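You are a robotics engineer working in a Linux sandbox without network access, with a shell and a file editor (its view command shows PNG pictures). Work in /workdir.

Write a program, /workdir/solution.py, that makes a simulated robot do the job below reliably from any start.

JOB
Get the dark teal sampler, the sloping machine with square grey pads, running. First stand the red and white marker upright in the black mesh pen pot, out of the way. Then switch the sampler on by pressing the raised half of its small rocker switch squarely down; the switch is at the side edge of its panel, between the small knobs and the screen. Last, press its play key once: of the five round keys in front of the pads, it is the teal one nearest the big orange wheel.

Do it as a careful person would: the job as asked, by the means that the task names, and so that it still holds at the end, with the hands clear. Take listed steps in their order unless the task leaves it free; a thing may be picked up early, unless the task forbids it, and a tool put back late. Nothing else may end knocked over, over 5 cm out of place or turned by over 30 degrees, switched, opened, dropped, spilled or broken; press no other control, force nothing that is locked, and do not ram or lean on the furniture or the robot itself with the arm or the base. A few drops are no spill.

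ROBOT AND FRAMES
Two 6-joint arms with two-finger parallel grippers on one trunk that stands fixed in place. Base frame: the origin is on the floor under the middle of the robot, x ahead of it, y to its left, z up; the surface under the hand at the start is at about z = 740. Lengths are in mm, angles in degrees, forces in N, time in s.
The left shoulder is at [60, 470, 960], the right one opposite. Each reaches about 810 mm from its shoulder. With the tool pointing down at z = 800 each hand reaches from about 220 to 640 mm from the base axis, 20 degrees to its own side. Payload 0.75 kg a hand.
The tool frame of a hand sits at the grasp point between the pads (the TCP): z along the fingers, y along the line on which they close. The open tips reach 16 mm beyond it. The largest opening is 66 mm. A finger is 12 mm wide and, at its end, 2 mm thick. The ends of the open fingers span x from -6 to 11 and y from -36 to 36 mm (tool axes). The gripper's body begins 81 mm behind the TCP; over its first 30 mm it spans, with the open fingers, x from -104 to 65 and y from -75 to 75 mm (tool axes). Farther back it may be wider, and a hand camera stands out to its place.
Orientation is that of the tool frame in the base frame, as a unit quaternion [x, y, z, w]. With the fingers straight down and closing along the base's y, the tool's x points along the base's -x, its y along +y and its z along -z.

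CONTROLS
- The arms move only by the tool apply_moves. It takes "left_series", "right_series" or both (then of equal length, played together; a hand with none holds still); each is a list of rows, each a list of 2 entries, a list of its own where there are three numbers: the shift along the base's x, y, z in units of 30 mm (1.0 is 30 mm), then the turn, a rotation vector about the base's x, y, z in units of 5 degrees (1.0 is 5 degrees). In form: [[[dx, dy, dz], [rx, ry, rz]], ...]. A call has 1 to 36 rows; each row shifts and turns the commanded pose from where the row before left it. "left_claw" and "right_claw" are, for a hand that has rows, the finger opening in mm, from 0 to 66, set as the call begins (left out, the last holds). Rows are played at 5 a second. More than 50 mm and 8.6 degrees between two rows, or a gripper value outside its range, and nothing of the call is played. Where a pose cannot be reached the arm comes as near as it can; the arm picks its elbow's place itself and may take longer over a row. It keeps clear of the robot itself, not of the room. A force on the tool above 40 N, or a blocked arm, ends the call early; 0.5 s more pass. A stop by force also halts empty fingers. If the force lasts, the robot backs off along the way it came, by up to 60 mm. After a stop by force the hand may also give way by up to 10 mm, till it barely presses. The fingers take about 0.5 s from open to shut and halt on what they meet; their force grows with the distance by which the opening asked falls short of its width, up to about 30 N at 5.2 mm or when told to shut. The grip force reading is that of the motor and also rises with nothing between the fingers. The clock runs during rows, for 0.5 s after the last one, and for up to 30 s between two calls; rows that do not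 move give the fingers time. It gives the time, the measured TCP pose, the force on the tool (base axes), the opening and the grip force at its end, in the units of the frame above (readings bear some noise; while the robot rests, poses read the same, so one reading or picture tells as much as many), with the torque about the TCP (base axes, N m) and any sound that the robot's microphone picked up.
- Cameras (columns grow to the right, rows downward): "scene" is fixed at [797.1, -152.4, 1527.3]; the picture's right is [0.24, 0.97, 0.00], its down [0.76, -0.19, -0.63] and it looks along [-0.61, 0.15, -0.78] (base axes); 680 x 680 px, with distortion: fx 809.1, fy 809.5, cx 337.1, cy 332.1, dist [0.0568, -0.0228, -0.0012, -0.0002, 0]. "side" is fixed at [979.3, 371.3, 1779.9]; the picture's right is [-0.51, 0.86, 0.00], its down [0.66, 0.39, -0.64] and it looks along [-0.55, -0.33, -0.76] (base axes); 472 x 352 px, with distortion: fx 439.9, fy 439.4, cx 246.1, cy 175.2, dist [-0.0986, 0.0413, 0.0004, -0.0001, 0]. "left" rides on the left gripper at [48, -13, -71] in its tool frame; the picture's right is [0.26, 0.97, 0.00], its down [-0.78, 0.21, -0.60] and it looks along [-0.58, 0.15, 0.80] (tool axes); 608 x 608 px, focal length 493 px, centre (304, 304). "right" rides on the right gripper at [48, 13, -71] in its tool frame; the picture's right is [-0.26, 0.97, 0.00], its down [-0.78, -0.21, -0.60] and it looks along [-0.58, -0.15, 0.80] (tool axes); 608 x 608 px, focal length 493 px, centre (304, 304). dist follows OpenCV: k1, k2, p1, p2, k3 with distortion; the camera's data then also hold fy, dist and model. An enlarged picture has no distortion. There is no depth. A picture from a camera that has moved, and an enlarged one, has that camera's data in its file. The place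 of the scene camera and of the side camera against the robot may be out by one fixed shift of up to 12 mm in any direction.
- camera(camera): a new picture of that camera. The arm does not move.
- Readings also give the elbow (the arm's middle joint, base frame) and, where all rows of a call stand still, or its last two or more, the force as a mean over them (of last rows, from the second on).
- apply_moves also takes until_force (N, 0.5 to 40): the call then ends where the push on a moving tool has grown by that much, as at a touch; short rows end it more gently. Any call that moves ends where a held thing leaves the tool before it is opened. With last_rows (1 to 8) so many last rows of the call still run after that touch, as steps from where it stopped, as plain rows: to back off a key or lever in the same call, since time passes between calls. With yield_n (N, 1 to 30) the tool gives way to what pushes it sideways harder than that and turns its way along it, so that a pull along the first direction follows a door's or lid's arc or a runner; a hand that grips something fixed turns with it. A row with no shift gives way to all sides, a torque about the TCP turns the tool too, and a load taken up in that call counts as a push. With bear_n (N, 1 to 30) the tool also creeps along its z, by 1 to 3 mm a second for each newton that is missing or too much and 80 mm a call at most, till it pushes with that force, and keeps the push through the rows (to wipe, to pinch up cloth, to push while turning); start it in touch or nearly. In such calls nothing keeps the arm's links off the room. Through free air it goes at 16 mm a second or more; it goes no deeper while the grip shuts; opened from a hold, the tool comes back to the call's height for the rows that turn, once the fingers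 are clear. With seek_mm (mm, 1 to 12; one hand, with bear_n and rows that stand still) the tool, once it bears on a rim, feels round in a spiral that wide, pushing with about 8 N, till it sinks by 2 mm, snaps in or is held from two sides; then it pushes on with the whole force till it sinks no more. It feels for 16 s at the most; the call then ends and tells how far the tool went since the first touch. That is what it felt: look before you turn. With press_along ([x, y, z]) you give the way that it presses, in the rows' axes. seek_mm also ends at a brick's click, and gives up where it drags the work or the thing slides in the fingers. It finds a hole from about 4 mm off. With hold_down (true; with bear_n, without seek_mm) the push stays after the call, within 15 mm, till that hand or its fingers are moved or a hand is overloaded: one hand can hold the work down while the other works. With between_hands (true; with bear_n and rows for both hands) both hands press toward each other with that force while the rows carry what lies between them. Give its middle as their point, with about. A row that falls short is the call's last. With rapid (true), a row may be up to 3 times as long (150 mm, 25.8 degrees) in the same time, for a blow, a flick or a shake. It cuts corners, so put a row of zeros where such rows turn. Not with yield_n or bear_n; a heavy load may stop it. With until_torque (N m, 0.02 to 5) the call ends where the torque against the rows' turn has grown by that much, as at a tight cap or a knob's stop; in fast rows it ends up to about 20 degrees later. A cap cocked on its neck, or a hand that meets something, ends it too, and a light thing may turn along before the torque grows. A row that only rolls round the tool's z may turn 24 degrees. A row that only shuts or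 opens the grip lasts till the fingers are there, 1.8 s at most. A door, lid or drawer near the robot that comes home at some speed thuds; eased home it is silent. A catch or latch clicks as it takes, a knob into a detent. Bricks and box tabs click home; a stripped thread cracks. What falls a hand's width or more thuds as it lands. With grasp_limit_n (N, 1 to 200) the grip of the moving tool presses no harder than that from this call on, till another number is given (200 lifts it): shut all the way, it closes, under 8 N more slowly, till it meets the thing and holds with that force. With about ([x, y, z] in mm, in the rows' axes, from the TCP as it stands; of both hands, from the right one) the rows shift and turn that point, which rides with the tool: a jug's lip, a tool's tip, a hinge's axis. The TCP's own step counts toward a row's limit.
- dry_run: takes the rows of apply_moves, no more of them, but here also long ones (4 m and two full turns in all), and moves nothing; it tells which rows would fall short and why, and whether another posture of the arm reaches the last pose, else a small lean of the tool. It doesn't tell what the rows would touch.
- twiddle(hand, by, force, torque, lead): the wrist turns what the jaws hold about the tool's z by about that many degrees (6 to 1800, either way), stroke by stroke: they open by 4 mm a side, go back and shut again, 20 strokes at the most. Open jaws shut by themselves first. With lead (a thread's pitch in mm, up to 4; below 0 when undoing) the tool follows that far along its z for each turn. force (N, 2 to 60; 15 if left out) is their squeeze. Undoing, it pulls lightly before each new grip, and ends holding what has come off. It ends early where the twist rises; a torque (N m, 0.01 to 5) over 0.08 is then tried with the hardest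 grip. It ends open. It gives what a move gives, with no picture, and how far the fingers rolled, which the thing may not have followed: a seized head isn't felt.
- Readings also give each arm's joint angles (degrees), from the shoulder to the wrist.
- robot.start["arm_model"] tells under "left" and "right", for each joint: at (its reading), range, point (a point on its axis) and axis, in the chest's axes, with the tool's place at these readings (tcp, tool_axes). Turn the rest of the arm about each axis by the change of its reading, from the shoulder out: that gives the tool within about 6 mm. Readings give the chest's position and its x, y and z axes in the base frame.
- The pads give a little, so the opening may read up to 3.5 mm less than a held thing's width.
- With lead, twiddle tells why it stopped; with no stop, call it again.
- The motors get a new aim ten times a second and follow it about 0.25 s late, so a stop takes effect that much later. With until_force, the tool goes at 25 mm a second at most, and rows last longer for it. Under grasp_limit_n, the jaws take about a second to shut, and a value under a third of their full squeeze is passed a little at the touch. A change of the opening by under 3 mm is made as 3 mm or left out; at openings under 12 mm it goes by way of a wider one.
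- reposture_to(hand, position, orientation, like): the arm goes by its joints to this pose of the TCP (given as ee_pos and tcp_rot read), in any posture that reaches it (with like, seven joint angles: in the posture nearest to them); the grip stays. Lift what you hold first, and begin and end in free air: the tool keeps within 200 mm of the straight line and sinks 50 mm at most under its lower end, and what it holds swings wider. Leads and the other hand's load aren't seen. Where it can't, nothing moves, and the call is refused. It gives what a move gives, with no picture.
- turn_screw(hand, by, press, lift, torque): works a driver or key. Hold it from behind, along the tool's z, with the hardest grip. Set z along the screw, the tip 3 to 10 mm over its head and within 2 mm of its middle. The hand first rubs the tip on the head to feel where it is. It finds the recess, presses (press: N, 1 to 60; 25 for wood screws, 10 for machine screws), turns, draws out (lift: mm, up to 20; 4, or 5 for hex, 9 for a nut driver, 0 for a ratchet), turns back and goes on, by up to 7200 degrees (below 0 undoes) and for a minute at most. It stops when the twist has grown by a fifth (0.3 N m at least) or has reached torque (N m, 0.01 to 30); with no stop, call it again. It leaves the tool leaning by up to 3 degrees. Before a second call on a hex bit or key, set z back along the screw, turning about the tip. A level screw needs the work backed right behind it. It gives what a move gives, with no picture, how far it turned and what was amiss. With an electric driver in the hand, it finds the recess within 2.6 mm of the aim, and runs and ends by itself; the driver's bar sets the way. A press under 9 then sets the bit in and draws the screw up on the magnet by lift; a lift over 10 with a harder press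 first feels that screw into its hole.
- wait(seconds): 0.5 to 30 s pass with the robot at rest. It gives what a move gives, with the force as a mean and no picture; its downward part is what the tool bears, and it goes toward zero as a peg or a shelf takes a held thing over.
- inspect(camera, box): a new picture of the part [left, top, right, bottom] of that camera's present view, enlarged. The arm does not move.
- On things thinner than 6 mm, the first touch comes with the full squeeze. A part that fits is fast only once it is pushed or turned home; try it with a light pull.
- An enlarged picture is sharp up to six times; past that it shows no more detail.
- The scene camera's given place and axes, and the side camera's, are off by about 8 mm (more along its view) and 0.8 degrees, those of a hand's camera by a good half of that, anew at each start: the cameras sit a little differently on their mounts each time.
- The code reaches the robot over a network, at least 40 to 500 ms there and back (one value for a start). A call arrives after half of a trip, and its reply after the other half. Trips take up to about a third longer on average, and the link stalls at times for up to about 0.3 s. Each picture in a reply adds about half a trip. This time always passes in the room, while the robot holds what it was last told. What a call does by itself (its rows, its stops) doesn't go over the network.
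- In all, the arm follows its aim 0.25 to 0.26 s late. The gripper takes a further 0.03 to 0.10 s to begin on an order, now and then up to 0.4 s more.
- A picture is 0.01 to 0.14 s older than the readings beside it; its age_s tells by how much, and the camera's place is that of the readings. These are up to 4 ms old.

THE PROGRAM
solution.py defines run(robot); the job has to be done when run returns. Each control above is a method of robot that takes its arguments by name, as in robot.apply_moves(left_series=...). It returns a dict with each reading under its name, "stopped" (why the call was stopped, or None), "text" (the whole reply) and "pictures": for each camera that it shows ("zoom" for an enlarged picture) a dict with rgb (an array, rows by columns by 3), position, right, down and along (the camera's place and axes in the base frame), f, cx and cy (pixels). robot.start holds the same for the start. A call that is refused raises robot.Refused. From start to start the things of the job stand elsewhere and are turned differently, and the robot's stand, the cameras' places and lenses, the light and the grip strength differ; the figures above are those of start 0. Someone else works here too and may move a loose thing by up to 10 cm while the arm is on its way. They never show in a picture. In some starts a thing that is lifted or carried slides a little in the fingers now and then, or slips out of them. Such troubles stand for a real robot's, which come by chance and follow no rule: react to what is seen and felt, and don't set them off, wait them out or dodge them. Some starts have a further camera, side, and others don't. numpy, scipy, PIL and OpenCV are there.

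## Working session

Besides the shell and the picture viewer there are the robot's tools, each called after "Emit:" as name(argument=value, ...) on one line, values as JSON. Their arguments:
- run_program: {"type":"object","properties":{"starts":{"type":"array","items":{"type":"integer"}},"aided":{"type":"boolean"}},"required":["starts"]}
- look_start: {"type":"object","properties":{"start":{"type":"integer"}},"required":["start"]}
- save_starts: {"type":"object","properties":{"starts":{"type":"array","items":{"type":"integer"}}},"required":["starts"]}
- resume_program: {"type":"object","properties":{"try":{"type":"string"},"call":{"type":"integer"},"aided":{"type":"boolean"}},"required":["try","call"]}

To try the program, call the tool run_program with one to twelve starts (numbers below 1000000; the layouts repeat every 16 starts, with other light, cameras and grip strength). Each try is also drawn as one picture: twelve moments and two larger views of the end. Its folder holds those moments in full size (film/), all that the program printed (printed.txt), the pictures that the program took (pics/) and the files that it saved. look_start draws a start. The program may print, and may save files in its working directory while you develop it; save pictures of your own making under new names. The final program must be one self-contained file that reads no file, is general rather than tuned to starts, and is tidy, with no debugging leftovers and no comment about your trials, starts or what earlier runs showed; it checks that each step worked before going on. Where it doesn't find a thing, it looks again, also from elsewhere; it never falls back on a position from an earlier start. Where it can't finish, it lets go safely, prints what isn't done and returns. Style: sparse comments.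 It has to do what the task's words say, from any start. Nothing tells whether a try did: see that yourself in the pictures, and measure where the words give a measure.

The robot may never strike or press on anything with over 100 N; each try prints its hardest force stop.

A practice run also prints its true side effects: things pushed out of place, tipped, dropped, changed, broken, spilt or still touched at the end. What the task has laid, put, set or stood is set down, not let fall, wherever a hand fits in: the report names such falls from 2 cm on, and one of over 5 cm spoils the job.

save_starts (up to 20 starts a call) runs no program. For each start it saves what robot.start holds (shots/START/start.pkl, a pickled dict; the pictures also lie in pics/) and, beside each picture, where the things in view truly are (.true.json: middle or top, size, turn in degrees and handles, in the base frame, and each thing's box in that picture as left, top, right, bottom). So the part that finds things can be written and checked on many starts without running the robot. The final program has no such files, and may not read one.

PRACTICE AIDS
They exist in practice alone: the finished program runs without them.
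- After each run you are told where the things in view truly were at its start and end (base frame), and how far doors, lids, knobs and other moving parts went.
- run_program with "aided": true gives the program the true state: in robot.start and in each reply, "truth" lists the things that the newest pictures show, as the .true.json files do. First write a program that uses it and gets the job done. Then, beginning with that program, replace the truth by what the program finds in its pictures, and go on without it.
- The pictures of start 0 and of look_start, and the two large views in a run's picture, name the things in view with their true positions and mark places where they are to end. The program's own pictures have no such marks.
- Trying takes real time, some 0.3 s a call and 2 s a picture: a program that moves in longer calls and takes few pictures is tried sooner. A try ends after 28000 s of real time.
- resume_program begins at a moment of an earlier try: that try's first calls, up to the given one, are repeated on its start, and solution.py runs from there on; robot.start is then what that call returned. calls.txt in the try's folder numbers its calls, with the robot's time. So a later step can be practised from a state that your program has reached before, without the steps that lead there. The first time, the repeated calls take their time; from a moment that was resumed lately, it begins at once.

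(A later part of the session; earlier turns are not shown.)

```bash
cd /workdir && sed -n 1,470p solution.py
```

```text
"""Stand the marker in the pen pot, switch the sampler on and press its play key.

Lengths are in mm and angles in radians. Each arm calibrates its joints and its camera on
the sampler's panel and on its own fingertips, and then works from what that camera sees.
"""
from contextlib import suppress
from itertools import chain, product

import cv2
import numpy as np
from scipy.optimize import least_squares, minimize
from scipy.spatial import cKDTree
from scipy.spatial.transform import Rotation

DEG = np.pi / 180
UP = np.array([0.0, 0.0, 1.0])
TABLE_GUESS, REACH = 740.0, 680.0

MARKER_LENGTH, MARKER_RADIUS = 135.0, 9.0
# Red tail, white barrel and red cap, each as places along the marker with their radii
MARKER_PARTS = [((-67.5, 8.2), (-59.5, 8.2)), ((-59.5, 8.2), (21.5, 8.2)), ((21.5, 8.5), (62, 8.9), (67.5, 7))]
POT_RADIUS, POT_HEIGHT, POT_FLOOR = 40.0, 98.0, 4.0
GLASS_RADIUS, GLASS_HEIGHT = 45.0, 120.0

# Panel frame: origin on the panel under the switch, x to the screen, z out of the panel.
PANEL_SLOPE, PANEL_HEIGHT = 5.75 * DEG, 78.0
ROCKER = np.array([6.0, 0.0, 8.0])
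PLAY_KEY = np.array([-140.0, -170.0, 5.4])
SCREEN = np.array([(x, y, 0.95 * (x - 33)) for x in range(48, 74, 4) for y in range(-240, -59, 10)])
SCREEN_SIGHT = np.array([0.0, -150.0, 15.0])
# Ways to press, as cost, forward tilt and sideways lean. A key bounces least under a fingertip's corner.
ROCKER_STYLES = [(0.6 * np.hypot(*way), *way) for way in product(range(0, 46, 4), range(-24, 25, 6))]
KEY_STYLES = [(0, 25, 21), (8, 15, 25), (11, -15, 25), (18, 35, 15)]
KEY_DRIFT = 0.28  # aimed this much toward the shoulder, the soft arm pushes without rubbing
# Keys, pads, knobs and wheel: x, y, half width, corner radius, foot z, top z
CONTROLS = np.array(
    [(x, y, r, r, 0.4, 3.3) for x, r in ((-141, 5.8), (-115, 5.6)) for y in (-59, -81, -103, -125)]
    + [(5, y, 5.6, 5.6, 0.5, 3.4) for y in (-72, -98, -124)]
    + [(-140, -170 - 40 * i, 8.75, 8.75, 0.3, 5.35) for i in range(5)]
    + [(x, -170 - 40 * i, 16.45, 8.7, 0.3, 6.0) for x in (0, -45, -90) for i in range(5)]
    + [(x, y, 6.65, 6.65, 20.8, 20.8) for x, y in ((-60, 0), (-60, -37), (-10, -37))]
    + [(-123, -17, 15.55, 15.55, 16.9, 16.9)], float)
CONTROL_CENTRES = np.c_[CONTROLS[:, :2], CONTROLS[:, 4:6].mean(1)]
PADS = CONTROL_CENTRES[CONTROLS[:, 2] > CONTROLS[:, 3]]
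LANDMARKS = CONTROLS[:, 1] > -150  # the pads repeat, so only these tell one row from the next
PANEL_MIDDLE = np.array([-80.0, -110.0, 0.0])
# Solids as lowest corner, highest corner and rise along x: the body, its knobs and sliders,
# the screen, the hull of the side cheek, and all that stands behind.
SAMPLER_SOLIDS = [((-198, -380, -99), (110, 35, 6), 0), ((-150, -135, 0), (-48, 12, 22), 0),
                  ((-50, -135, 0), (2, -25, 22), 0), ((30, -380, -99), (110, 35, -22), 0.95),
                  ((-195, 19, -99), (110, 35, 39), 0.18), ((105, -999, -99), (999, 120, 330), 0)]

# The robot: the edge of its stand (base frame) and its hand (tool frame; finger y from the pad).
STAND_FRONT, STAND_TOP = 180.0, 833.0
HAND_BOXES = [[(-20, -75, -100), (20, 75, -76)], [(-38, -22, -135), (20, 22, -100)],
              [(-112, -25, -140), (-62, 25, -92)], [(40, -28, -92), (68, 28, -65)],
              [(-32, -32, -235), (32, 32, -135)]]
HAND = np.array([p for low, high in HAND_BOXES
                 for p in product(*(np.linspace(a, b, 2 + (b - a) // 30) for a, b in zip(low, high)))])
FINGER_SECTIONS = np.array([list(product(*section)) for section in (
    [(-1.5, 8.1), (0, 2.2), (15.4,)], [(-9, 13.7), (2, 10.8), (-4,)], [(-27, 27), (7, 22), (-50,)])])
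CARRIAGE = np.array([(x, y, z) for x, z in ((-45, -72), (20, -65)) for y in (13, 22)])
FINGER_TIP = FINGER_SECTIONS[0]
FINGER_SHANK = np.linspace(FINGER_SECTIONS[1], FINGER_SECTIONS[2], 8).reshape(-1, 3)
FINGER_HULL = np.r_[FINGER_TIP, FINGER_SHANK, CARRIAGE]
FINGER_EDGES = np.array([[(8.15, 2.65, 15.35), (12.15, 10.77, -4)], [(8.15, 0, 15.35), (-1.45, -0.1, 15.3)],
                         [(-1.45, -0.1, 15.3), (-12.35, 2.96, -14)]])
WIDE, AJAR, NARROW = 66.0, 42.0, 29.0
NO_POINTS = np.zeros((0, 3))
STILL = [[0, 0, 0], [0, 0, 0]]


class Unfinished(Exception):
    """A step that cannot be completed."""


class Lost(Exception):
    """The marker is not where it was: moved on the desk, or slipped from the fingers."""


def unit(v):
    v = np.asarray(v, float)
    return v / np.linalg.norm(v, axis=-1, keepdims=True)


def rot(vector):
    return cv2.Rodrigues(np.asarray(vector, float))[0]


def rotvec(matrix):
    return Rotation.from_matrix(matrix).as_rotvec()


def heading(angle):
    return np.stack([np.cos(angle), np.sin(angle), np.zeros_like(angle, dtype=float)], -1)


def frame(z, x):
    """Axes with the given z, and x as near to the given one as it can be."""
    z = unit(z)
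    x = unit(x - z * (x @ z))
    return np.c_[x, np.cross(z, x), z]


def panel_axes(yaw):
    return rot(yaw * UP) @ rot([0, -PANEL_SLOPE, 0])


def sample(image, uv):
    """Bilinear values of an image at pixel places of any shape; NaN outside it."""
    flat = np.nan_to_num(uv.reshape(-1, 2), nan=-9).clip(-9, 9999).astype(np.float32)
    rows = np.resize(flat, (len(flat) // 1024 + 1, 1024, 2))
    values = cv2.remap(image, rows, None, cv2.INTER_LINEAR, borderValue=(np.nan,) * 4)
    return values.reshape(-1, *image.shape[2:])[:len(flat)].reshape(uv.shape[:-1] + image.shape[2:])


class View:
    """A picture with its camera's place and lens."""

    def __init__(self, picture):
        self.rgb = np.asarray(picture["rgb"])[..., :3].astype(np.float32)
        self.position = np.array(picture["position"], float)
        self.axes = Rotation.from_matrix(np.c_[picture["right"], picture["down"], picture["along"]]).as_matrix()
        self.f = picture["f"]
        self.lens = np.array([[self.f, 0, picture["cx"]], [0, picture.get("fy", self.f), picture["cy"]], [0, 0, 1]])
        self.dist = np.array(picture.get("dist", np.zeros(5)), float)
        self.colour = cv2.GaussianBlur(self.rgb, (0, 0), 1.0)
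        self.tone = np.log(self.colour @ np.float32([0.25, 0.5, 0.25]) + 8)
        self.hidden = np.zeros(self.tone.shape, np.uint8)

    def pixels(self, local):
        with np.errstate(all="ignore"):
            n = local[..., :2] / local[..., 2:]
            r2 = (n ** 2).sum(-1, keepdims=True)
            n = n * (1 + self.dist[0] * r2 + self.dist[1] * r2 ** 2)
            n = np.where((local[..., 2:] > 1) & (r2 < 1.5), n, np.nan)
        return n * np.diag(self.lens)[:2] + self.lens[:2, 2]

    def project(self, points):
        return self.pixels((points - self.position) @ self.axes)

    def at(self, image, points):
        return sample(image, self.project(points))

    def fill(self, image, points, value):
        """Paint the outline of a convex solid into an image."""
        uv = self.project(points)
        uv = uv[np.isfinite(uv[:, 0])].clip(-3000, 3000)
        if len(uv):
            cv2.fillConvexPoly(image, cv2.convexHull((16 * uv).astype(np.int32)), value, shift=4)

    def hide(self, solids):
        mask = np.zeros_like(self.hidden)
        for points in solids:
            self.fill(mask, points, 1)
        self.hidden |= cv2.dilate(mask, np.ones((15, 15), np.uint8))

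    def shown(self):
        return np.where(self.hidden, np.float32(np.nan), self.tone)

    def rays(self, uv):
        n = cv2.undistortPoints(np.array(uv, float).reshape(-1, 1, 2), self.lens, self.dist)[:, 0]
        return unit(np.c_[n, np.ones(len(n))] @ self.axes.T)

    def red(self, least=0.27):
        """Redness from 0 to 1. Glare leaves a red thing only pink, and wood is too yellow to count."""
        r, g, b = self.colour.transpose(2, 0, 1) + 6
        return np.clip(0.5 + ((r - g - np.maximum(g - b, (b - g) / 2)) / r - least) / 0.16, 0, 1)

    def yellow(self):
        r, g, b = self.colour.transpose(2, 0, 1) + 4
        return ((g > 1.7 * b) & (r < 1.4 * g) & (r > 0.9 * g) & (g > 50)).astype(np.float32)


# ---------------------------------------------------------------- the sampler's panel

def bright_blobs(view):
    """Column, row and radius of each bright, convex patch that holds over several thresholds."""
    tone = cv2.GaussianBlur(view.tone, (0, 0), 0.8)
    found = []
    for level in np.arange(np.percentile(tone, 5), tone.max(), 0.07):
        for line in cv2.findContours((tone > level).astype(np.uint8), cv2.RETR_LIST, cv2.CHAIN_APPROX_NONE)[0]:
            if not 12 <= len(line) <= 700 or cv2.contourArea(line, True) > -14:
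                continue
            m = cv2.moments(line)
            area = m["m00"]
            ellipse = 4 * np.pi * np.sqrt(max(m["mu20"] * m["mu02"] - m["mu11"] ** 2, 0)) / area
            whole = line.min() > 0 and (line[:, 0].max(0) < np.array(tone.shape[::-1]) - 1).all()
            if whole and area > 0.9 * ellipse and area > 0.88 * cv2.contourArea(cv2.convexHull(line)):
                found.append((m["m10"] / area, m["m01"] / area, np.sqrt(area / np.pi) + 0.5))
    found, blobs = np.array(found).reshape(-1, 3), []
    while len(found):
        same = (np.hypot(*(found - found[-1])[:, :2].T) < 0.6 * found[:, 2]) & (found[:, 2] < 2.2 * found[-1, 2] + 2)
        if same.sum() >= 3:
            blobs.append(np.median(found[same], 0))
        found = found[~same]
    return np.array(blobs).reshape(-1, 3)


def panel_guesses(view, blobs, height):
    """Rough poses of the panel from pairs of blobs, with the controls that each one explains."""
    rays = view.rays(blobs[:, :2])
    steep = np.maximum(-rays[:, 2], 0.05)
    reach = (view.position[2] - height) / steep
    seen = (view.position + rays * reach[:, None]) @ [1, 1j, 0]
    radius = blobs[:, 2] * reach / view.f * (rays @ view.axes[:, 2]) ** 1.5 / np.sqrt(steep)
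    size = CONTROLS[:, 2] * np.where(CONTROLS[:, 3] < CONTROLS[:, 2], 1.19, 1.08)
    alike = (np.abs(np.log(radius[:, None] / size)) < 0.33) & (steep[:, None] > 0.2)
    known = CONTROLS[:, :2] @ [1, 1j]
    i, j = np.nonzero(np.triu(np.abs(np.abs(seen[:, None] - seen) - 70) < 40))
    a, b = np.nonzero(np.abs(np.abs(known[:, None] - known) - 65) < 35)
    scale = (seen[j] - seen[i])[:, None] / (known[b] - known[a])
    m, n = np.nonzero(alike[i][:, a] & alike[j][:, b] & (np.abs(np.log(np.abs(scale))) < 0.2))
    scale, middle, place = scale[m, n], (known[a] + known[b])[n] / 2, (seen[i] + seen[j])[m] / 2
    origin = place - scale * middle
    expected = scale[:, None] * known + origin[:, None]
    gap, nearest = cKDTree(np.c_[seen.real, seen.imag]).query(np.stack([expected.real, expected.imag], -1))
    slack = 5 + 0.07 * np.abs(known - middle[:, None])
    votes = alike[nearest, np.arange(len(known))] * np.clip(1 - (gap / slack) ** 2, 0, 1)
    order = np.argsort(-votes.sum(1))
    for _ in range(25):
        if not len(order):
            return
        h = order[0]
        order = order[(np.abs(origin[order] - origin[h]) > 15) | (np.abs(scale[order] - scale[h]) > 0.15)]
        turn = view.axes.T @ panel_axes(np.angle(scale[h]))
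        spot = ([place[h].real, place[h].imag, height] - view.position) @ view.axes / abs(scale[h])
        yield turn, spot - turn @ [middle[h].real, middle[h].imag, 3], votes[h] > 0.2, nearest[h], alike


def match_panel(view, height):
    """The pose of the panel in the camera's axes that puts the most controls on blobs."""
    blobs = bright_blobs(view)
    if len(blobs) < 8:
        return None
    tree, best, most = cKDTree(blobs[:, :2]), None, 7
    for guess, shift, used, nearest, alike in panel_guesses(view, blobs, height):
        turn = guess
        for slack in (7, 5, 4, 3, 2.2):
            if used.sum() < 5:
                break
            _, spin, shift = cv2.solvePnP(CONTROL_CENTRES[used], blobs[nearest[used], :2].copy(), view.lens, view.dist,
                                          rotvec(turn).reshape(3, 1), shift.reshape(3, 1).copy(), True)
            turn, shift = rot(spin), shift.ravel()
            local = CONTROL_CENTRES @ turn.T + shift
            gap, nearest = tree.query(np.nan_to_num(view.pixels(local), nan=-1e4))
            used = (gap * np.abs(local[:, 2]) / view.f < slack) & alike[nearest, np.arange(len(local))]
        if used.sum() > most and used[LANDMARKS].sum() > 4 and np.linalg.norm(rotvec(turn @ guess.T)) < 0.3:
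            best, most = (turn, shift), used.sum()
    return best


def edge_steps(image, uv, normal, reach):
    """Offset and height of the steepest fall in brightness along each normal, within reach."""
    along = np.linspace(-1, 1, 41) * np.reshape(reach, (-1, 1)) + np.zeros((len(uv), 1))
    across = normal[:, None, ::-1] * [1.5, -1.5]
    fall = np.nan_to_num(sum(
        sign * sample(image, uv[:, None] + (along - 1.2 * sign)[..., None] * normal[:, None] + k * across)
        for sign in (1, -1) for k in (-1, 0, 1)) / 3)
    rows, peak = np.arange(len(uv)), fall[:, 1:-1].argmax(1) + 1
    before, top, after = (fall[rows, peak + k] for k in (-1, 0, 1))
    between = np.clip(0.5 * (before - after) / np.minimum(before - 2 * top + after, -1e-6), -1, 1)
    return along[rows, peak] + between * reach / 20, np.where((top >= before) & (top >= after), top, 0)


def fit_panel(view, turn, shift):
    """The pose fitted to the outlines of the controls, and the middle of those that were seen."""
    ring = heading(np.arange(24) * np.pi / 12 + 0.13)
    half, corner, foot, top = CONTROLS[:, 2:6].T[..., None]
    points = CONTROL_CENTRES[:, None] + (half - corner)[..., None] * np.sign(ring) + corner[..., None] * ring
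    points[..., 2] = np.where(((-turn.T @ shift - points) * ring).sum(-1) > 0, foot, top)
    points, tangents = points.reshape(-1, 3), np.tile(np.cross(UP, ring), (len(CONTROLS), 1))
    for reach in (2.5, 1.8, 1.2, 1.2):
        local = points @ turn.T + shift
        uv = view.pixels(local)
        normal = unit(view.pixels(local + 0.1 * tangents @ turn.T) - uv)[:, ::-1] * [-1, 1]
        span = np.clip(reach * view.f / np.maximum(local[:, 2], 1), 2.5, 30)
        offset, height = edge_steps(view.tone, uv, normal, span)
        good = height.reshape(len(CONTROLS), -1) > 0.12
        seen = good.mean(1) > 0.45
        if seen.sum() < 8:
            return None
        good = (good & seen[:, None]).ravel()
        edge, normal, span = (uv + offset[:, None] * normal)[good], normal[good], span[good]
        for _ in range(4):
            local = points[good] @ turn.T + shift
            misfit = ((view.pixels(local) - edge) * normal).sum(1)
            slope = np.c_[normal, -(normal * local[:, :2]).sum(1) / local[:, 2]] * view.f / local[:, 2:]
            slope = np.c_[np.cross(local, slope), slope]
            weighted = slope.T / (1 + (misfit / (0.3 * span)) ** 2)
            step = np.nan_to_num(-np.linalg.solve(weighted @ slope + 1e-6 * np.eye(6), weighted @ misfit))
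            turn, shift = rot(step[:3]) @ turn, rot(step[:3]) @ shift + step[3:]
    if not np.median(np.abs(misfit) / span) < 0.2:
        return None
    return turn, shift, CONTROL_CENTRES[seen].mean(0)


def find_panel(view, table):
    pose = match_panel(view, table + PANEL_HEIGHT - 6)
    return pose and fit_panel(view, *pose)


# ---------------------------------------------------------------- loose things

def table_grid(step, z):
    x, y = np.meshgrid(np.arange(130, 760, step), np.arange(-650, 650, step), indexing="ij")
    return np.stack([x, y, np.full(x.shape, z)], -1).astype(float)


def patches(view, mask, z, step, least):
    """The mask's connected patches as points on a level plane, of at least that area."""
    grid = table_grid(step, z)
    flat = (view.at(mask, grid) > 0.5).astype(np.uint8)
    flat = cv2.morphologyEx(flat, cv2.MORPH_CLOSE, np.ones((4, 4), np.uint8), anchor=(1, 1))
    count, labels, stats, _ = cv2.connectedComponentsWithStats(flat)
    return [grid[labels == i] for i in range(1, count) if stats[i, 4] * step ** 2 >= least]


def find_marker(view, table):
    """Tail end and cap end of the marker where it lies whole in view, else None."""
    reds = [p for p in patches(view, view.red(), table + MARKER_RADIUS, 1.5, 50) if len(p) < 1100]
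    best, best_misfit = None, np.inf
    for cap, tail in product(reds, reds):
        apart = cap.mean(0) - tail.mean(0)
        if len(cap) < max(1.3 * len(tail), 180) or not 85 < np.linalg.norm(apart) < 128:
            continue
        axis = unit(apart)
        across = np.cross(UP, axis)
        top, collar = np.percentile(cap @ axis, (99, 1))
        bottom = np.percentile(tail @ axis, 2)
        centre = cap.mean(0) + axis * ((top + bottom) / 2 - cap.mean(0) @ axis)
        barrel = view.at(view.colour, centre + np.arange(-45, 10, 4)[:, None] * axis)
        lid = view.at(view.colour, cap)
        white = np.nan_to_num(barrel[:, 1] / np.nanmedian(lid[:, 1])) > 1.7
        misfit = max(abs(top - bottom - MARKER_LENGTH) / 20, abs(top - collar - 48) / 16,
                     abs(np.std(cap @ across) - 5.5) / 4)
        if white.mean() > 0.7 and misfit < min(1, best_misfit):
            best, best_misfit = centre + np.outer([-0.5, 0.5], MARKER_LENGTH * axis), misfit
    return best


def marker_parts(ends):
    """Points on the outlines of the tail, the barrel and the cap of a marker with these ends."""
    axis = unit(ends[1] - ends[0])
    ring = heading(np.arange(20) * np.pi / 10) @ frame(axis, np.eye(3)[np.abs(axis).argmin()]).T
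    return [np.concatenate([ends.mean(0) + s * axis + r * ring for s, r in part]) for part in MARKER_PARTS]


def draw_marker(view, ends):
    """For each pixel, what a marker with these ends would show there: nothing, tail, barrel or cap as 0 to 3."""
    image = np.zeros_like(view.hidden)
    far_to_near = 1 if (view.position - ends.mean(0)) @ (ends[1] - ends[0]) > 0 else -1
    for part, points in list(enumerate(marker_parts(ends), 1))[::far_to_near]:
        view.fill(image, points, part)
    return image.ravel()


def fit_marker(view, ends, backed, others=()):
    """The ends fitted to the picture, hardly moving in the backed direction, and the match from -1 to 1.

    Tail and cap count alike, but glare may wash out the one that shows smaller. Other first guesses may be given.
    """
    axis = unit(ends[1] - ends[0])
    ways = np.array([axis, unit(np.cross(backed, axis)), backed])
    moves = np.array([np.outer(share, ways[i]).ravel() for share, i in
                      (((1, 1), 0), ((1, 0), 1), ((0, 1), 1), ((1, 0), 2), ((0, 1), 2))])
    spread = np.array([6, 6, 6, 1.5, 1.5])
    red = np.maximum(2 * view.red(0.21) - 1, np.float32(0.7) * view.hidden - 1).ravel()
    areas = np.bincount(draw_marker(view, ends), minlength=4).clip(300)
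    tail, cap = (red.clip(-0.2), red) if areas[1] < areas[3] else (red, red.clip(-0.2))
    evidence = np.array([0 * red, tail, -red.clip(0), cap])

    def moved(x):
        new = ends + (x @ moves).reshape(2, 3)
        return new.mean(0) + np.outer([-0.5, 0.5], MARKER_LENGTH * unit(new[1] - new[0]))

    def match(x):
        image = draw_marker(view, moved(x))
        pixels = np.flatnonzero(image > 0)
        parts = image[pixels]
        return (np.bincount(parts, evidence[parts, pixels], 4) / np.bincount(parts, None, 4).clip(areas)).sum() / 2

    def cost(x):
        return 0.03 * np.log1p((x / spread) ** 2).sum() - match(x)

    def refine(x):
        for size in (0.6, 0.25):
            simplex = x + size * np.r_[np.zeros((1, 5)), np.diag(spread)]
            x = minimize(cost, x, method="Nelder-Mead", options=dict(initial_simplex=simplex, xatol=0.2, fatol=2e-3)).x
        return x

    guesses = (np.array([ends, *others]) - ends).reshape(-1, 6) @ np.linalg.pinv(moves)
    best = min(map(refine, sorted(guesses, key=cost)[:3]), key=cost)
    return moved(best), match(best)


def find_glasses(view, table):
    """Places of all yellow patches that could be a glass of juice."""
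    return [patch.mean(0) for patch in patches(view, view.yellow(), table + 45, 3, 2500) if len(patch) < 1600]


def pot_score(view, places):
    """How much a dark rim over a dark base, with see-through mesh between, shows at each place."""
    def share(contrast, low, high):
        seen = np.isfinite(contrast).sum(1).clip(16)
        return (np.nansum(contrast.clip(low, high), 1) / seen / high).clip(0)

    tone, ring = view.shown(), heading(np.arange(28) * np.pi / 14)
    inner, wire, outer = (view.at(tone, places[:, None] + (POT_HEIGHT - 1.5) * UP + r * ring) for r in (33, 38.5, 44))
    base, around = (view.at(tone, places[:, None] + 3 * UP + r * ring) for r in (27, 44))
    edge, mesh = share(outer - wire, -0.3, 0.4), share(np.minimum(inner, outer) - wire, 0, 0.25)
    return np.cbrt(edge * mesh * share(around - base, -0.3, 0.5))


def find_pot(view, table, near=0 * UP, within=REACH):
    """Foot of the pot's axis and the score of that place."""
    places = table_grid(4, table).reshape(-1, 3)
    places = places[np.linalg.norm((places - near)[:, :2], axis=1) < within]
    places = places[view.at(view.tone, places) < np.percentile(view.tone, 85) - 0.3]
    if not len(places):
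        return None, 0.0
    rough = places[np.argsort(-pot_score(view, places))[:40]]
    fine = np.array([(x, y, 0) for x, y in product(range(-3, 4), repeat=2)])
    places = (rough[:, None] + fine).reshape(-1, 3)
    score = pot_score(view, places)
    return places[score.argmax()], float(score.max())


def stands_in_pot(views, pot):
    """Whether all views agree on a red end at the marker's height over the pot."""
    spots = pot + np.array([(x, y, 0) for x, y in product(range(-60, 61, 2), repeat=2) if np.hypot(x, y) < 60])
    reds = [view.red() for view in views]
    areas = [4 * np.all([view.at(red, spots + height * UP) > 0.5 for view, red in zip(views, reds)], 0).sum()
             for height in POT_FLOOR + MARKER_LENGTH - np.arange(3, 20, 4)]
    return max(areas) > 90


def screen_glow(view, desk):
    """How much brighter the sampler's screen is than its grey pads; 0 where either is out of sight."""
    screen, pads = (view.at(view.shown(), desk.on_panel(points)) for points in (SCREEN, PADS))
    if min(np.isfinite(screen).mean(), np.isfinite(pads).mean()) < 0.3:
        return 0.0
    return np.nanmedian(screen) - np.nanmedian(pads)


# ---------------------------------------------------------------- desk and arms

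class Desk:
    """What is known of the sampler and of the tall things near it."""

    def __init__(self):
        self.table = TABLE_GUESS
        self.origin = self.axes = self.yaw = self.pot = None
        self.glasses = []

    def set_sampler(self, origin, yaw):
        self.origin, self.yaw, self.axes = origin, yaw, panel_axes(yaw)
        self.table = origin[2] - PANEL_HEIGHT

    def on_panel(self, points):
        return self.origin + points @ self.axes.T

    def room(self, points):
        """The least gap between these points and anything solid."""
        height = points[:, 2] - self.table
        gaps = [height, np.maximum(points[:, 0] - STAND_FRONT, points[:, 2] - STAND_TOP)]
        cylinders = [(glass, GLASS_RADIUS + 15, GLASS_HEIGHT) for glass in self.glasses]
        if self.pot is not None:
            cylinders.append((self.pot, POT_RADIUS, POT_HEIGHT))
        for foot, radius, top in cylinders:
```

```bash
cd /workdir && sed -n 470,900p solution.py
```

```text
        for foot, radius, top in cylinders:
            gaps.append(np.maximum(np.linalg.norm((points - foot)[:, :2], axis=1) - radius, height - top))
        if self.origin is not None:
            local = (points - self.origin) @ self.axes
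            for low, high, rise in SAMPLER_SOLIDS:
                sheared = local - rise * local[:, :1] * UP
                gaps.append(np.maximum(low - local, sheared - high).max(1))
        return np.min(gaps)


def both_fingers(points, opening):
    points = points + [0, opening / 2, 0]
    return np.r_[points, points * [1, -1, 1]]


def between(start, end, step):
    """Evenly spaced points after start and up to end, no coordinate changing by more than step."""
    return np.linspace(start, end, 1 + max(1, int(np.ceil(np.max(np.abs(end - start) / step)))))[1:]


class Arm:
    """One arm and its camera. Postures are true joint angles: the readings plus their offsets."""

    LEVERS = np.array([600, 600, 450, 200, 250, 150])
    ERROR_SPREAD = np.r_[[2.5 * DEG] * 6, [0.7 * DEG] * 3, [5.0] * 3]
    DRAWN_IN = np.array([0, -15, 105, 0, 0, 0]) * DEG
    # A stretched arm reads its friction as a great force unless shoulder and elbow pull back in turn.
    FOLD = np.array([(0, -19, -1, 0, 0, 0), (0, -17, 22, 0, 0, 0)]) * DEG

    def __init__(self, robot, side, desk):
        self.robot, self.side, self.desk, self.other = robot, side, desk, None
        start = robot.start
        model, view = start["arm_model"][side], View(start["pictures"][side])
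        chest, trunk = np.array(start["chest position"]), np.transpose(start["chest axes"])
        self.jointed = [low < high for low, high in model["range"]]
        self.zero, self.limits = (np.array(model[key])[self.jointed] * DEG for key in ("at", "range"))
        self.spins = unit(np.array(model["axis"])[self.jointed] @ trunk.T)
        self.pivots = np.array(model["point"])[self.jointed] @ trunk.T + chest
        self.shoulder = self.pivots[1]
        position = chest + trunk @ model["tcp"]
        axes = Rotation.from_matrix(trunk @ np.transpose(model["tool_axes"])).as_matrix()
        self.tool = position, axes
        self.mount = (view.position - position) @ axes, axes.T @ view.axes
        self.errors = np.zeros(12)  # joint offsets, then the turn and shift of the camera
        self.sightings, self.finger_marks = [], None
        self.read, self.aim, self.anchored = self.zero, self.zero, False
        self.claw, self.opening, self.load = WIDE, start[side + "_opening"], NO_POINTS
        self.clicks = 0
        # Per joint, the aim leads the reading by a sag and by friction in the sense of its last move.
        self.lag = np.array([(0, 0.17), (-1.7, 1.3), (-0.3, 0.4), (0, 0.15), (0, 0.17), (0, 0.18)]) * DEG
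        self.doubt = np.array([np.diag([0.5, 0.25]) ** 2 * band ** 2 for band in self.lag[:, 1]])
        self.sense = np.zeros(6)

    @property
    def posture(self):
        return self.read + self.errors[:6]

    def chain(self, q):
        """Position and axes of the tool, and each joint's point and axis."""
        turn, shift, pivots, spins = np.eye(3), np.zeros(3), [], []
        for pivot, spin, angle in zip(self.pivots, self.spins, q - self.zero):
            pivots.append(turn @ pivot + shift)
            spins.append(turn @ spin)
            turn = turn @ rot(spin * angle)
            shift = pivots[-1] - turn @ pivot
        return turn @ self.tool[0] + shift, turn @ self.tool[1], np.array(pivots), np.array(spins)

    def pose(self, q=None):
        return self.chain(self.posture if q is None else q)[:2]

    def invert(self, position, axes, q):
        for _ in range(40):
            at, turned, pivots, spins = self.chain(q)
            miss = np.r_[position - at, 200 * rotvec(axes @ turned.T)]
            if miss @ miss < 1e-4:
                return q
            slope = np.c_[np.cross(spins, at - pivots), 200 * spins]
            step = np.linalg.solve(slope @ slope.T + 2 * np.eye(6), slope @ miss)
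            q = q + step * min(1, 0.4 / np.abs(step).max())
        return None

    def solve(self, position, axes):
        """The elbow-up posture for a pose, if it keeps off the joints' limits and straight positions."""
        wrist = position + axes @ self.tool[1].T @ (self.pivots[4] - self.tool[0])
        longest = np.linalg.norm(self.pivots[2] - self.shoulder) + np.linalg.norm(self.pivots[4] - self.pivots[2])
        q = self.invert(position, axes, self.zero) if np.linalg.norm(wrist - self.shoulder) < longest else None
        if q is None:
            return None
        if np.sin(q[4]) < 0:
            q = q * [1, 1, 1, 1, -1, 1] + [0, 0, 0, np.pi, 0, np.pi]
        q = (q + np.pi) % (2 * np.pi) - np.pi
        low, high = self.limits.T + [[5 * DEG], [-5 * DEG]] + self.errors[:6]
        return q if (q > low).all() and (q < high).all() and q[2] > 32 * DEG and q[4] > 14 * DEG else None

    def clearance(self, q, opening, extra=NO_POINTS):
        """The hand's least gap to the desk and to its own arm; the fingertips count only as extra points."""
        position, axes, pivots, _ = self.chain(q)
        local = np.r_[HAND, both_fingers(FINGER_SHANK, opening), extra]
        points = position + local @ axes.T
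        column = np.linalg.norm((points - self.shoulder)[:, :2], axis=1).min() - 130
        front, back = points[local[:, 2] > -134] - pivots[4], unit(pivots[2] - pivots[4])
        forearm = front - np.maximum(front @ back, 0)[:, None] * back
        return min(self.desk.room(points), column, 3 * (np.linalg.norm(forearm, axis=1).min() - 35))

    def gap(self, q):
        """The clearance with the fingertips and with what they hold."""
        return self.clearance(q, self.claw, np.r_[both_fingers(FINGER_TIP, self.claw), self.load])

    def route(self, goal):
        """A way through the joints to a posture, lifted or drawn in as far as needed, and slower with a load."""
        start, step = self.posture, np.minimum(26 / self.LEVERS, 5.5 * DEG) * (0.6 if len(self.load) else 1)
        lead = [start] + [start + bend for bend in self.FOLD if start[2] < min(50 * DEG, goal[2] - 15 * DEG)]
        enough = min(30, self.gap(start) - 3, self.gap(goal) - 3)
        ends, best = np.array([lead[-1], goal]), (-np.inf, None)
        lifted = [ends - [0, lift * DEG, 0, 0, 0, 0] for lift in (4, 8, 14, 22, 32)]
        drawn_in = [ends + (self.DRAWN_IN - ends) * [0, part, part, 0, 0, 0] for part in (0.3, 0.6, 1)]
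        for detour in [[], *lifted, *drawn_in]:
            corners = [*lead, *detour, goal]
            path = np.concatenate([between(a, b, step) for a, b in zip(corners, corners[1:])])
            best = max(best, (min(map(self.gap, path)), path), key=lambda way: way[0])
            if best[0] >= enough:
                break
        if best[0] < min(0, self.gap(start) - 3):
            raise Unfinished(f"the {self.side} arm has no free way")
        return best[1]

    def straight(self, position, axes, step):
        """The postures on the tool's straight way to a pose."""
        path, (start, turned) = [self.posture], self.pose()
        turn = rotvec(axes @ turned.T)
        count = 1 + int(max(np.linalg.norm(position - start) / step, np.linalg.norm(turn) / (4 * DEG)))
        for part in np.arange(1, count + 1) / count:
            path.append(self.invert(start + part * (position - start), rot(part * turn) @ turned, path[-1]))
            if path[-1] is None:
                raise Unfinished(f"the {self.side} arm cannot reach so far")
        return path[1:]

    def take(self, reply):
        """Keep the readings of a reply, and tell why the call was stopped, if it was."""
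        rough = np.array(reply[self.side + "_joint angles"])[self.jointed] * DEG
        axes = Rotation.from_quat(reply[self.side + "_tcp_rot"]).as_matrix()
        fine = self.invert(np.array(reply[self.side + "_ee_pos"]), axes, rough)
        self.read = rough if fine is None else fine
        self.opening = reply[self.side + "_opening"]
        self.clicks += sum(line.count("click") for line in reply["text"].splitlines() if line.startswith("heard"))
        return reply["stopped"]

    def play(self, rows, rapid=False):
        stopped = self.take(self.robot.apply_moves(
            **{self.side + "_series": rows, self.side + "_claw": self.claw}, rapid=rapid))
        self.anchored = self.anchored and not stopped
        return stopped

    def grip(self, opening):
        self.claw = float(opening)
        self.play([STILL] * 4)

    def release(self, opening=AJAR):
        self.load = NO_POINTS
        self.grip(opening)

    def check_hold(self):
        if len(self.load) and self.opening < 11:
            self.load = NO_POINTS
            raise Lost

    def anchor(self):
        """Rows only shift the commanded pose, so set it to a known one that leaves the arm where it is."""
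        self.aim, self.sense = self.read + self.lags(self.read, 0), np.zeros(6)
        (position, axes), like = self.pose(self.aim), np.zeros(len(self.jointed))
        like[self.jointed] = self.read / DEG
        with suppress(self.robot.Refused):
            self.anchored = not self.take(self.robot.reposture_to(
                hand=self.side, position=position.tolist(), like=like.tolist(),
                orientation=Rotation.from_matrix(axes).as_quat().tolist()))

    def lag_weights(self, q, sense):
        """The shoulder's sag and friction grow with the reach."""
        load = np.ones(6)
        load[1] = np.linalg.norm((self.chain(q)[2][4] - self.shoulder)[:2]) / 600
        return np.c_[load, load * sense]

    def lags(self, q, sense):
        return (self.lag * self.lag_weights(q, sense)).sum(1)

    def learn_lag(self, moved):
        for j, weights in enumerate(self.lag_weights(self.read, self.sense)):
            size = self.lag[j, 1]
            self.doubt[j] += np.diag([0.3, 0.1]) ** 2 * size ** 2 * min(0.15 + moved / 150, 1.5)
            if abs(self.sense[j]) == 1:
                spread = self.doubt[j] @ weights
                gain = spread / (weights @ spread + (0.05 * size + 0.12 * DEG) ** 2)
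                self.lag[j] += gain * (self.aim[j] - self.read[j] - weights @ self.lag[j])
                self.lag[j, 1] = max(self.lag[j, 1], 0.08 * DEG)
                self.doubt[j] -= np.outer(gain, spread)

    def follow(self, path, free=True, rapid=False):
        """Play a list of postures and tell why it was stopped, if it was. Free moves refine the lag."""
        aims, before, last = [self.aim], self.read, self.posture
        for q in path:
            self.sense, last = np.clip(self.sense + (q - last) / (0.15 * DEG), -1, 1), q
            aim = q - self.errors[:6] + self.lags(q, self.sense)
            (p, a), (p_next, a_next) = self.pose(aims[-1]), self.pose(aim)
            parts = max(np.linalg.norm(p_next - p) / 42, np.linalg.norm(rotvec(a_next @ a.T)) / (7.5 * DEG))
            aims += list(np.linspace(aims[-1], aim, 2 + int(parts / (3 if rapid else 1)))[1:])
        self.aim, poses = aims[-1], [self.pose(aim) for aim in aims]
        rows = [[((p_next - p) / 30).tolist(), (rotvec(a_next @ a.T) / (5 * DEG)).tolist()]
                for (p, a), (p_next, a_next) in zip(poses, poses[1:])] + [STILL]
        for first in range(0, len(rows), 36):
            stopped = self.play(rows[first:first + 36], rapid)
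            if stopped:
                break
        self.check_hold()
        if free and self.anchored:
            self.learn_lag(np.abs(self.read - before) @ self.LEVERS)
        return stopped

    def move(self, way, free=True, rapid=False):
        """Follow the way that a function gives, anew after a stop, which friction alone can cause."""
        for _ in range(6):
            if not self.anchored:
                self.anchor()
            stopped = self.follow(way(), free, rapid)
            if not stopped:
                return
        raise Unfinished(f"the {self.side} arm is held up ({stopped})")

    def travel(self, goal):
        """Go to a posture, with the other arm out of the way."""
        if goal is None:
            raise Unfinished(f"the {self.side} arm cannot reach so far")
        self.other.park()
        self.move(lambda: self.route(goal))

    def line(self, position, axes, step=15, free=True):
        self.move(lambda: self.straight(position, axes, step), free)

    def settle(self, position, axes, slack, along=UP):
        """Repeat a straight move till the tool is within the slack across and along a direction."""
        for _ in range(7):
            self.line(position, axes)
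            miss = self.pose()[0] - position
            if np.linalg.norm(np.cross(miss, along)) < slack[0] and abs(miss @ along) < slack[1]:
                return

    def poise(self, position, axes, way):
        """Come to rest just before a place. Steps that all go one way leave the friction as it will be in a push."""
        for slack in (1.8, 2.2, 2.6, 3, 3, 3.5, 3.5, 3.5):
            self.travel(self.solve(position - 50 * way, axes))
            for back in (33, 19, 8):
                self.line(position - back * way, axes)
            if np.linalg.norm(np.cross(self.pose()[0] - position, unit(way))) < slack:
                return
        raise Unfinished(f"the {self.side} hand does not get into place")

    def spring_back(self):
        """Leave a key briskly and by the shoulder alone, the other joints resting, so that nothing rubs on it."""
        self.sense, reach = np.zeros(6), np.linalg.norm((self.pose()[0] - self.shoulder)[:2])
        self.move(lambda: [self.posture - [0, 42 / reach, 0, 0, 0, 0]], free=False, rapid=True)

    def park(self):
        place = self.shoulder * [1, 0.95, 1] + [270, 0, 125]
        if np.linalg.norm(self.pose()[0] - place) > 70:
            self.move(lambda: self.route(self.solve(place, frame(-UP, self.shoulder - place))))

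    def camera(self, read, errors):
        position, axes = self.pose(read + errors[:6])
        return position + axes @ (self.mount[0] + errors[9:]), axes @ rot(errors[6:9]) @ self.mount[1]

    def look(self):
        """A picture from the hand, with the camera's place put right."""
        view = View(self.robot.camera(camera=self.side)["pictures"][self.side])
        axes = view.axes @ self.mount[1].T
        read = self.invert(view.position - axes @ self.mount[0], axes, self.read)
        self.read = self.read if read is None else read
        view.position, view.axes = self.camera(self.read, self.errors)
        position, axes = self.pose()
        view.hide(np.split(position + both_fingers(FINGER_HULL, self.opening) @ axes.T, 2))
        return view

    def viewpoints(self, target, distance):
        """Postures that show the target between the open fingers, or beside their load, with the line of sight."""
        out = unit((target - self.shoulder) * [1, 1, 0])
        spot = [0.3 * np.sign(self.mount[0][1]), -0.42, 1] if len(self.load) else [0, -0.17, 1]
        side, square, found = np.cross(out, UP), frame(-UP, -out), []
        for tilt, swing, roll in product((-25, 0, 20, 40, 58), (-22, 0, 22), range(-160, 161, 40)):
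            axes = rot(side * tilt * DEG) @ rot(out * swing * DEG) @ square @ rot(roll * DEG * UP)
            sight = axes @ self.mount[1] @ unit(spot)
            q = self.solve(target - distance * sight - axes @ self.mount[0], axes) if sight[2] < -0.5 else None
            if q is not None and q[2] > 40 * DEG and self.gap(q) > 45:
                found.append((q, sight))
        return found

    def look_at(self, target, distance, seen_from=()):
        """Look steeply at a target, from a posture unlike those given; None if there is none."""
        def cost(viewpoint):
            q, sight = viewpoint
            novelty = min([np.linalg.norm((q - other) * [1, 1.5, 1, 1.5, 1.5, 0.5]) for other in seen_from] + [1.6])
            return np.arccos(-sight[2]) + 0.15 * np.abs(q - self.posture).max() - novelty

        if not len(self.load):
            self.claw = WIDE
        viewpoints = self.viewpoints(target, distance) or self.viewpoints(target, distance + 90)
        if not viewpoints:
            return None
        self.travel(min(viewpoints, key=cost)[0])
        return self.look()

    def in_camera(self, points, errors):
        """Tool points in the camera's axes."""
        return (points - self.mount[0] - errors[9:]) @ rot(errors[6:9]) @ self.mount[1]

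    def mark_fingers(self, view):
        """Keep the outlines of the open fingertips, if they show against a bright ground."""
        part = np.linspace(0.1, 0.9, 9)[:, None]
        way = np.repeat(FINGER_EDGES[:, 1] - FINGER_EDGES[:, 0], 9, 0)
        line = np.repeat(FINGER_EDGES[:, 0], 9, 0) + np.tile(part, (3, 1)) * way
        core = np.tile([2, 4, -4], (len(line), 1))
        points, ahead, inside = (both_fingers(p, self.opening) for p in (line, line + 0.01 * way, core))
        uv, ahead, inside = (view.pixels(self.in_camera(p, self.errors)) for p in (points, ahead, inside))
        normal = unit(ahead - uv)[:, ::-1] * [1, -1]
        normal *= np.sign(((inside - uv) * normal).sum(1))[:, None]
        shifts = np.array(list(product(range(-90, 91, 2), repeat=2)))
        for finger in np.split(np.arange(len(uv)), 2):
            outer, inner = (sample(view.tone, uv[finger] + shifts[:, None] + d * normal[finger]) for d in (-4, 4))
            uv[finger] += shifts[np.nan_to_num(outer - inner).clip(-0.2, 0.6).sum(1).argmax()]
        offset, height = edge_steps(view.tone, uv, normal, 7)
        good = height > 0.25
        if good.reshape(6, 9).sum(1).min() >= 5:
            self.finger_marks = points[good], view.rays(uv + offset[:, None] * normal)[good] @ view.axes, normal[good]
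        return self.finger_marks is not None

    def misfits(self, errors, origin, yaw):
        """How badly these errors and this sampler pose explain all that the camera has seen."""
        parts = [errors / self.ERROR_SPREAD]
        if self.finger_marks:
            points, rays, normal = self.finger_marks
            local = self.in_camera(points, errors)
            parts.append(250 * ((local / local[:, 2:] - rays / rays[:, 2:])[:, :2] * normal).sum(1))
        for read, turn, shift, middle in self.sightings:
            position, axes = self.camera(read, errors)
            local = turn @ middle + shift
            miss = position + axes @ local - origin - panel_axes(yaw) @ middle
            parts.append(miss / (0.002 * np.linalg.norm(local)))
            parts.append(rotvec(axes @ turn @ panel_axes(yaw).T) / (0.2 * DEG))
        return np.concatenate(parts)


# ---------------------------------------------------------------- plans

def hand_gap(arm, q):
    position, axes = arm.pose(q)
    return arm.desk.room(position + HAND @ axes.T)


def strain(q):
    """The cost of a nearly straight elbow or wrist."""
    return max(50 - q[2] / DEG, 0) + 0.35 * max(36 - q[4] / DEG, 0)


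def grasps(ends, places, most_lean):
    """Cost, position and axes of grasps, best near the cap's end with the fingers slanting along the marker."""
    tips = both_fingers(FINGER_TIP, 2 * MARKER_RADIUS) - [3, 0, 0]
    found = []
    for top, from_end, slant, lean in product((1, 0), places, range(28, -1, -7), range(-most_lean, most_lean + 1, 7)):
        down = unit((ends[1 - top] - ends[top]) * [1, 1, 0])
        axes = rot(down * lean * DEG) @ frame(np.sin(slant * DEG) * down - np.cos(slant * DEG) * UP, -down)
        depth = (MARKER_RADIUS - 1 + (tips @ axes[2]).min()) / axes[2, 2]
        cost = 0.4 * abs(21 - slant) + 0.06 * lean ** 2 + 15 * (1 - top) + 4 * abs(from_end - 24)
        found.append((cost, ends[top] + from_end * down - axes @ [3, 0, depth], axes))
    return sorted(found, key=lambda grasp: grasp[0])


def reach_cost(arm, position, axes, opening, least):
    """How awkward it is to go down to a grasp; infinite where less than that clearance is left."""
    postures = [arm.solve(position - back * axes[:, 2], axes) for back in (0, 60)]
    if any(q is None or arm.clearance(q, opening) < least for q in postures):
        return np.inf
    gap = min(hand_gap(arm, q) for q in postures)
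    return 0.25 * max(24 - gap, 0) ** 2 + strain(postures[0]) if gap > 6 else np.inf


def stand_plan(arm, held, near=None):
    """Cost, position and axes that stand the held marker on the pot's floor.

    Where the hand would pass too low over the desk, the marker leans away from it, toward the pot's wall.
    """
    top, foot = sorted(held, key=np.linalg.norm)
    down = unit(foot - top)
    lean = np.clip(22 * DEG - np.arctan2(down[2], -down[0]), 0, 15 * DEG)
    aside = np.interp(lean / DEG, (3, 7, 15), (0, 9, -4))
    best = np.inf, None, None
    for ahead in heading(np.arange(0, 360, 10) * DEG):
        across, spot = np.cross(UP, ahead), arm.desk.pot + POT_FLOOR * UP + aside * ahead
        axes = rot(across * lean) @ frame(-UP, across) @ frame(down, np.array([0.0, -1, 0])).T
        position = spot - axes @ foot
        postures = [arm.solve(position + shift, axes) for shift in (0, 125 * UP, 20 * UP - 60 * axes[:, 2])]
        if any(q is None or arm.clearance(q, AJAR, both_fingers(FINGER_TIP, AJAR)) < 2 for q in postures):
            continue
        cost = 1.2 * lean / DEG + max(30 - min(hand_gap(arm, q) for q in postures), 0)
        cost += sum(3 * abs(q[3]) + strain(q) for q in postures[:2])
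        cost += 0 if near is None else 20 * np.abs(postures[1] - near).max()
        best = min(best, (cost, position, axes), key=lambda plan: plan[0])
    return best


def pick_plan(arm, ends):
    """Cost, position, axes and opening of the best grasp; one that calls for a second grasp costs much."""
    best, standing = (np.inf, None, None, None), {}
    for cost, position, axes in grasps(ends, (24, 60), 21):
        if cost >= best[0]:
            break
        cost += reach_cost(arm, position, axes, AJAR, 3)
        if cost < best[0]:
            held = (ends - position) @ axes
            hold = round(abs(held[1, 2] - held[0, 2]) / 5), round(np.abs(held[:, 0]).max() / 30)
            if hold not in standing:
                standing[hold] = min(stand_plan(arm, held)[0], 250)
            best = min(best, (cost + standing[hold], position, axes, AJAR), key=lambda plan: plan[0])
    return best if best[0] < np.inf else pinch_plan(arm, ends)


def pinch_plan(arm, ends):
    """The last resort in a tight place: a narrow grasp that may lean far, and only serves to drag the marker."""
    best = np.inf, None, None, None
    for cost, position, axes in grasps(ends, (12, 24, 48), 35):
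        cost = 1000 + cost / 4 + reach_cost(arm, position, axes, NARROW, -3)
        if cost < best[0]:
            cost += 5 * max(6 - arm.clearance(arm.solve(position, axes), NARROW), 0)
            best = min(best, (cost, position, axes, NARROW), key=lambda plan: plan[0])
    return best
```

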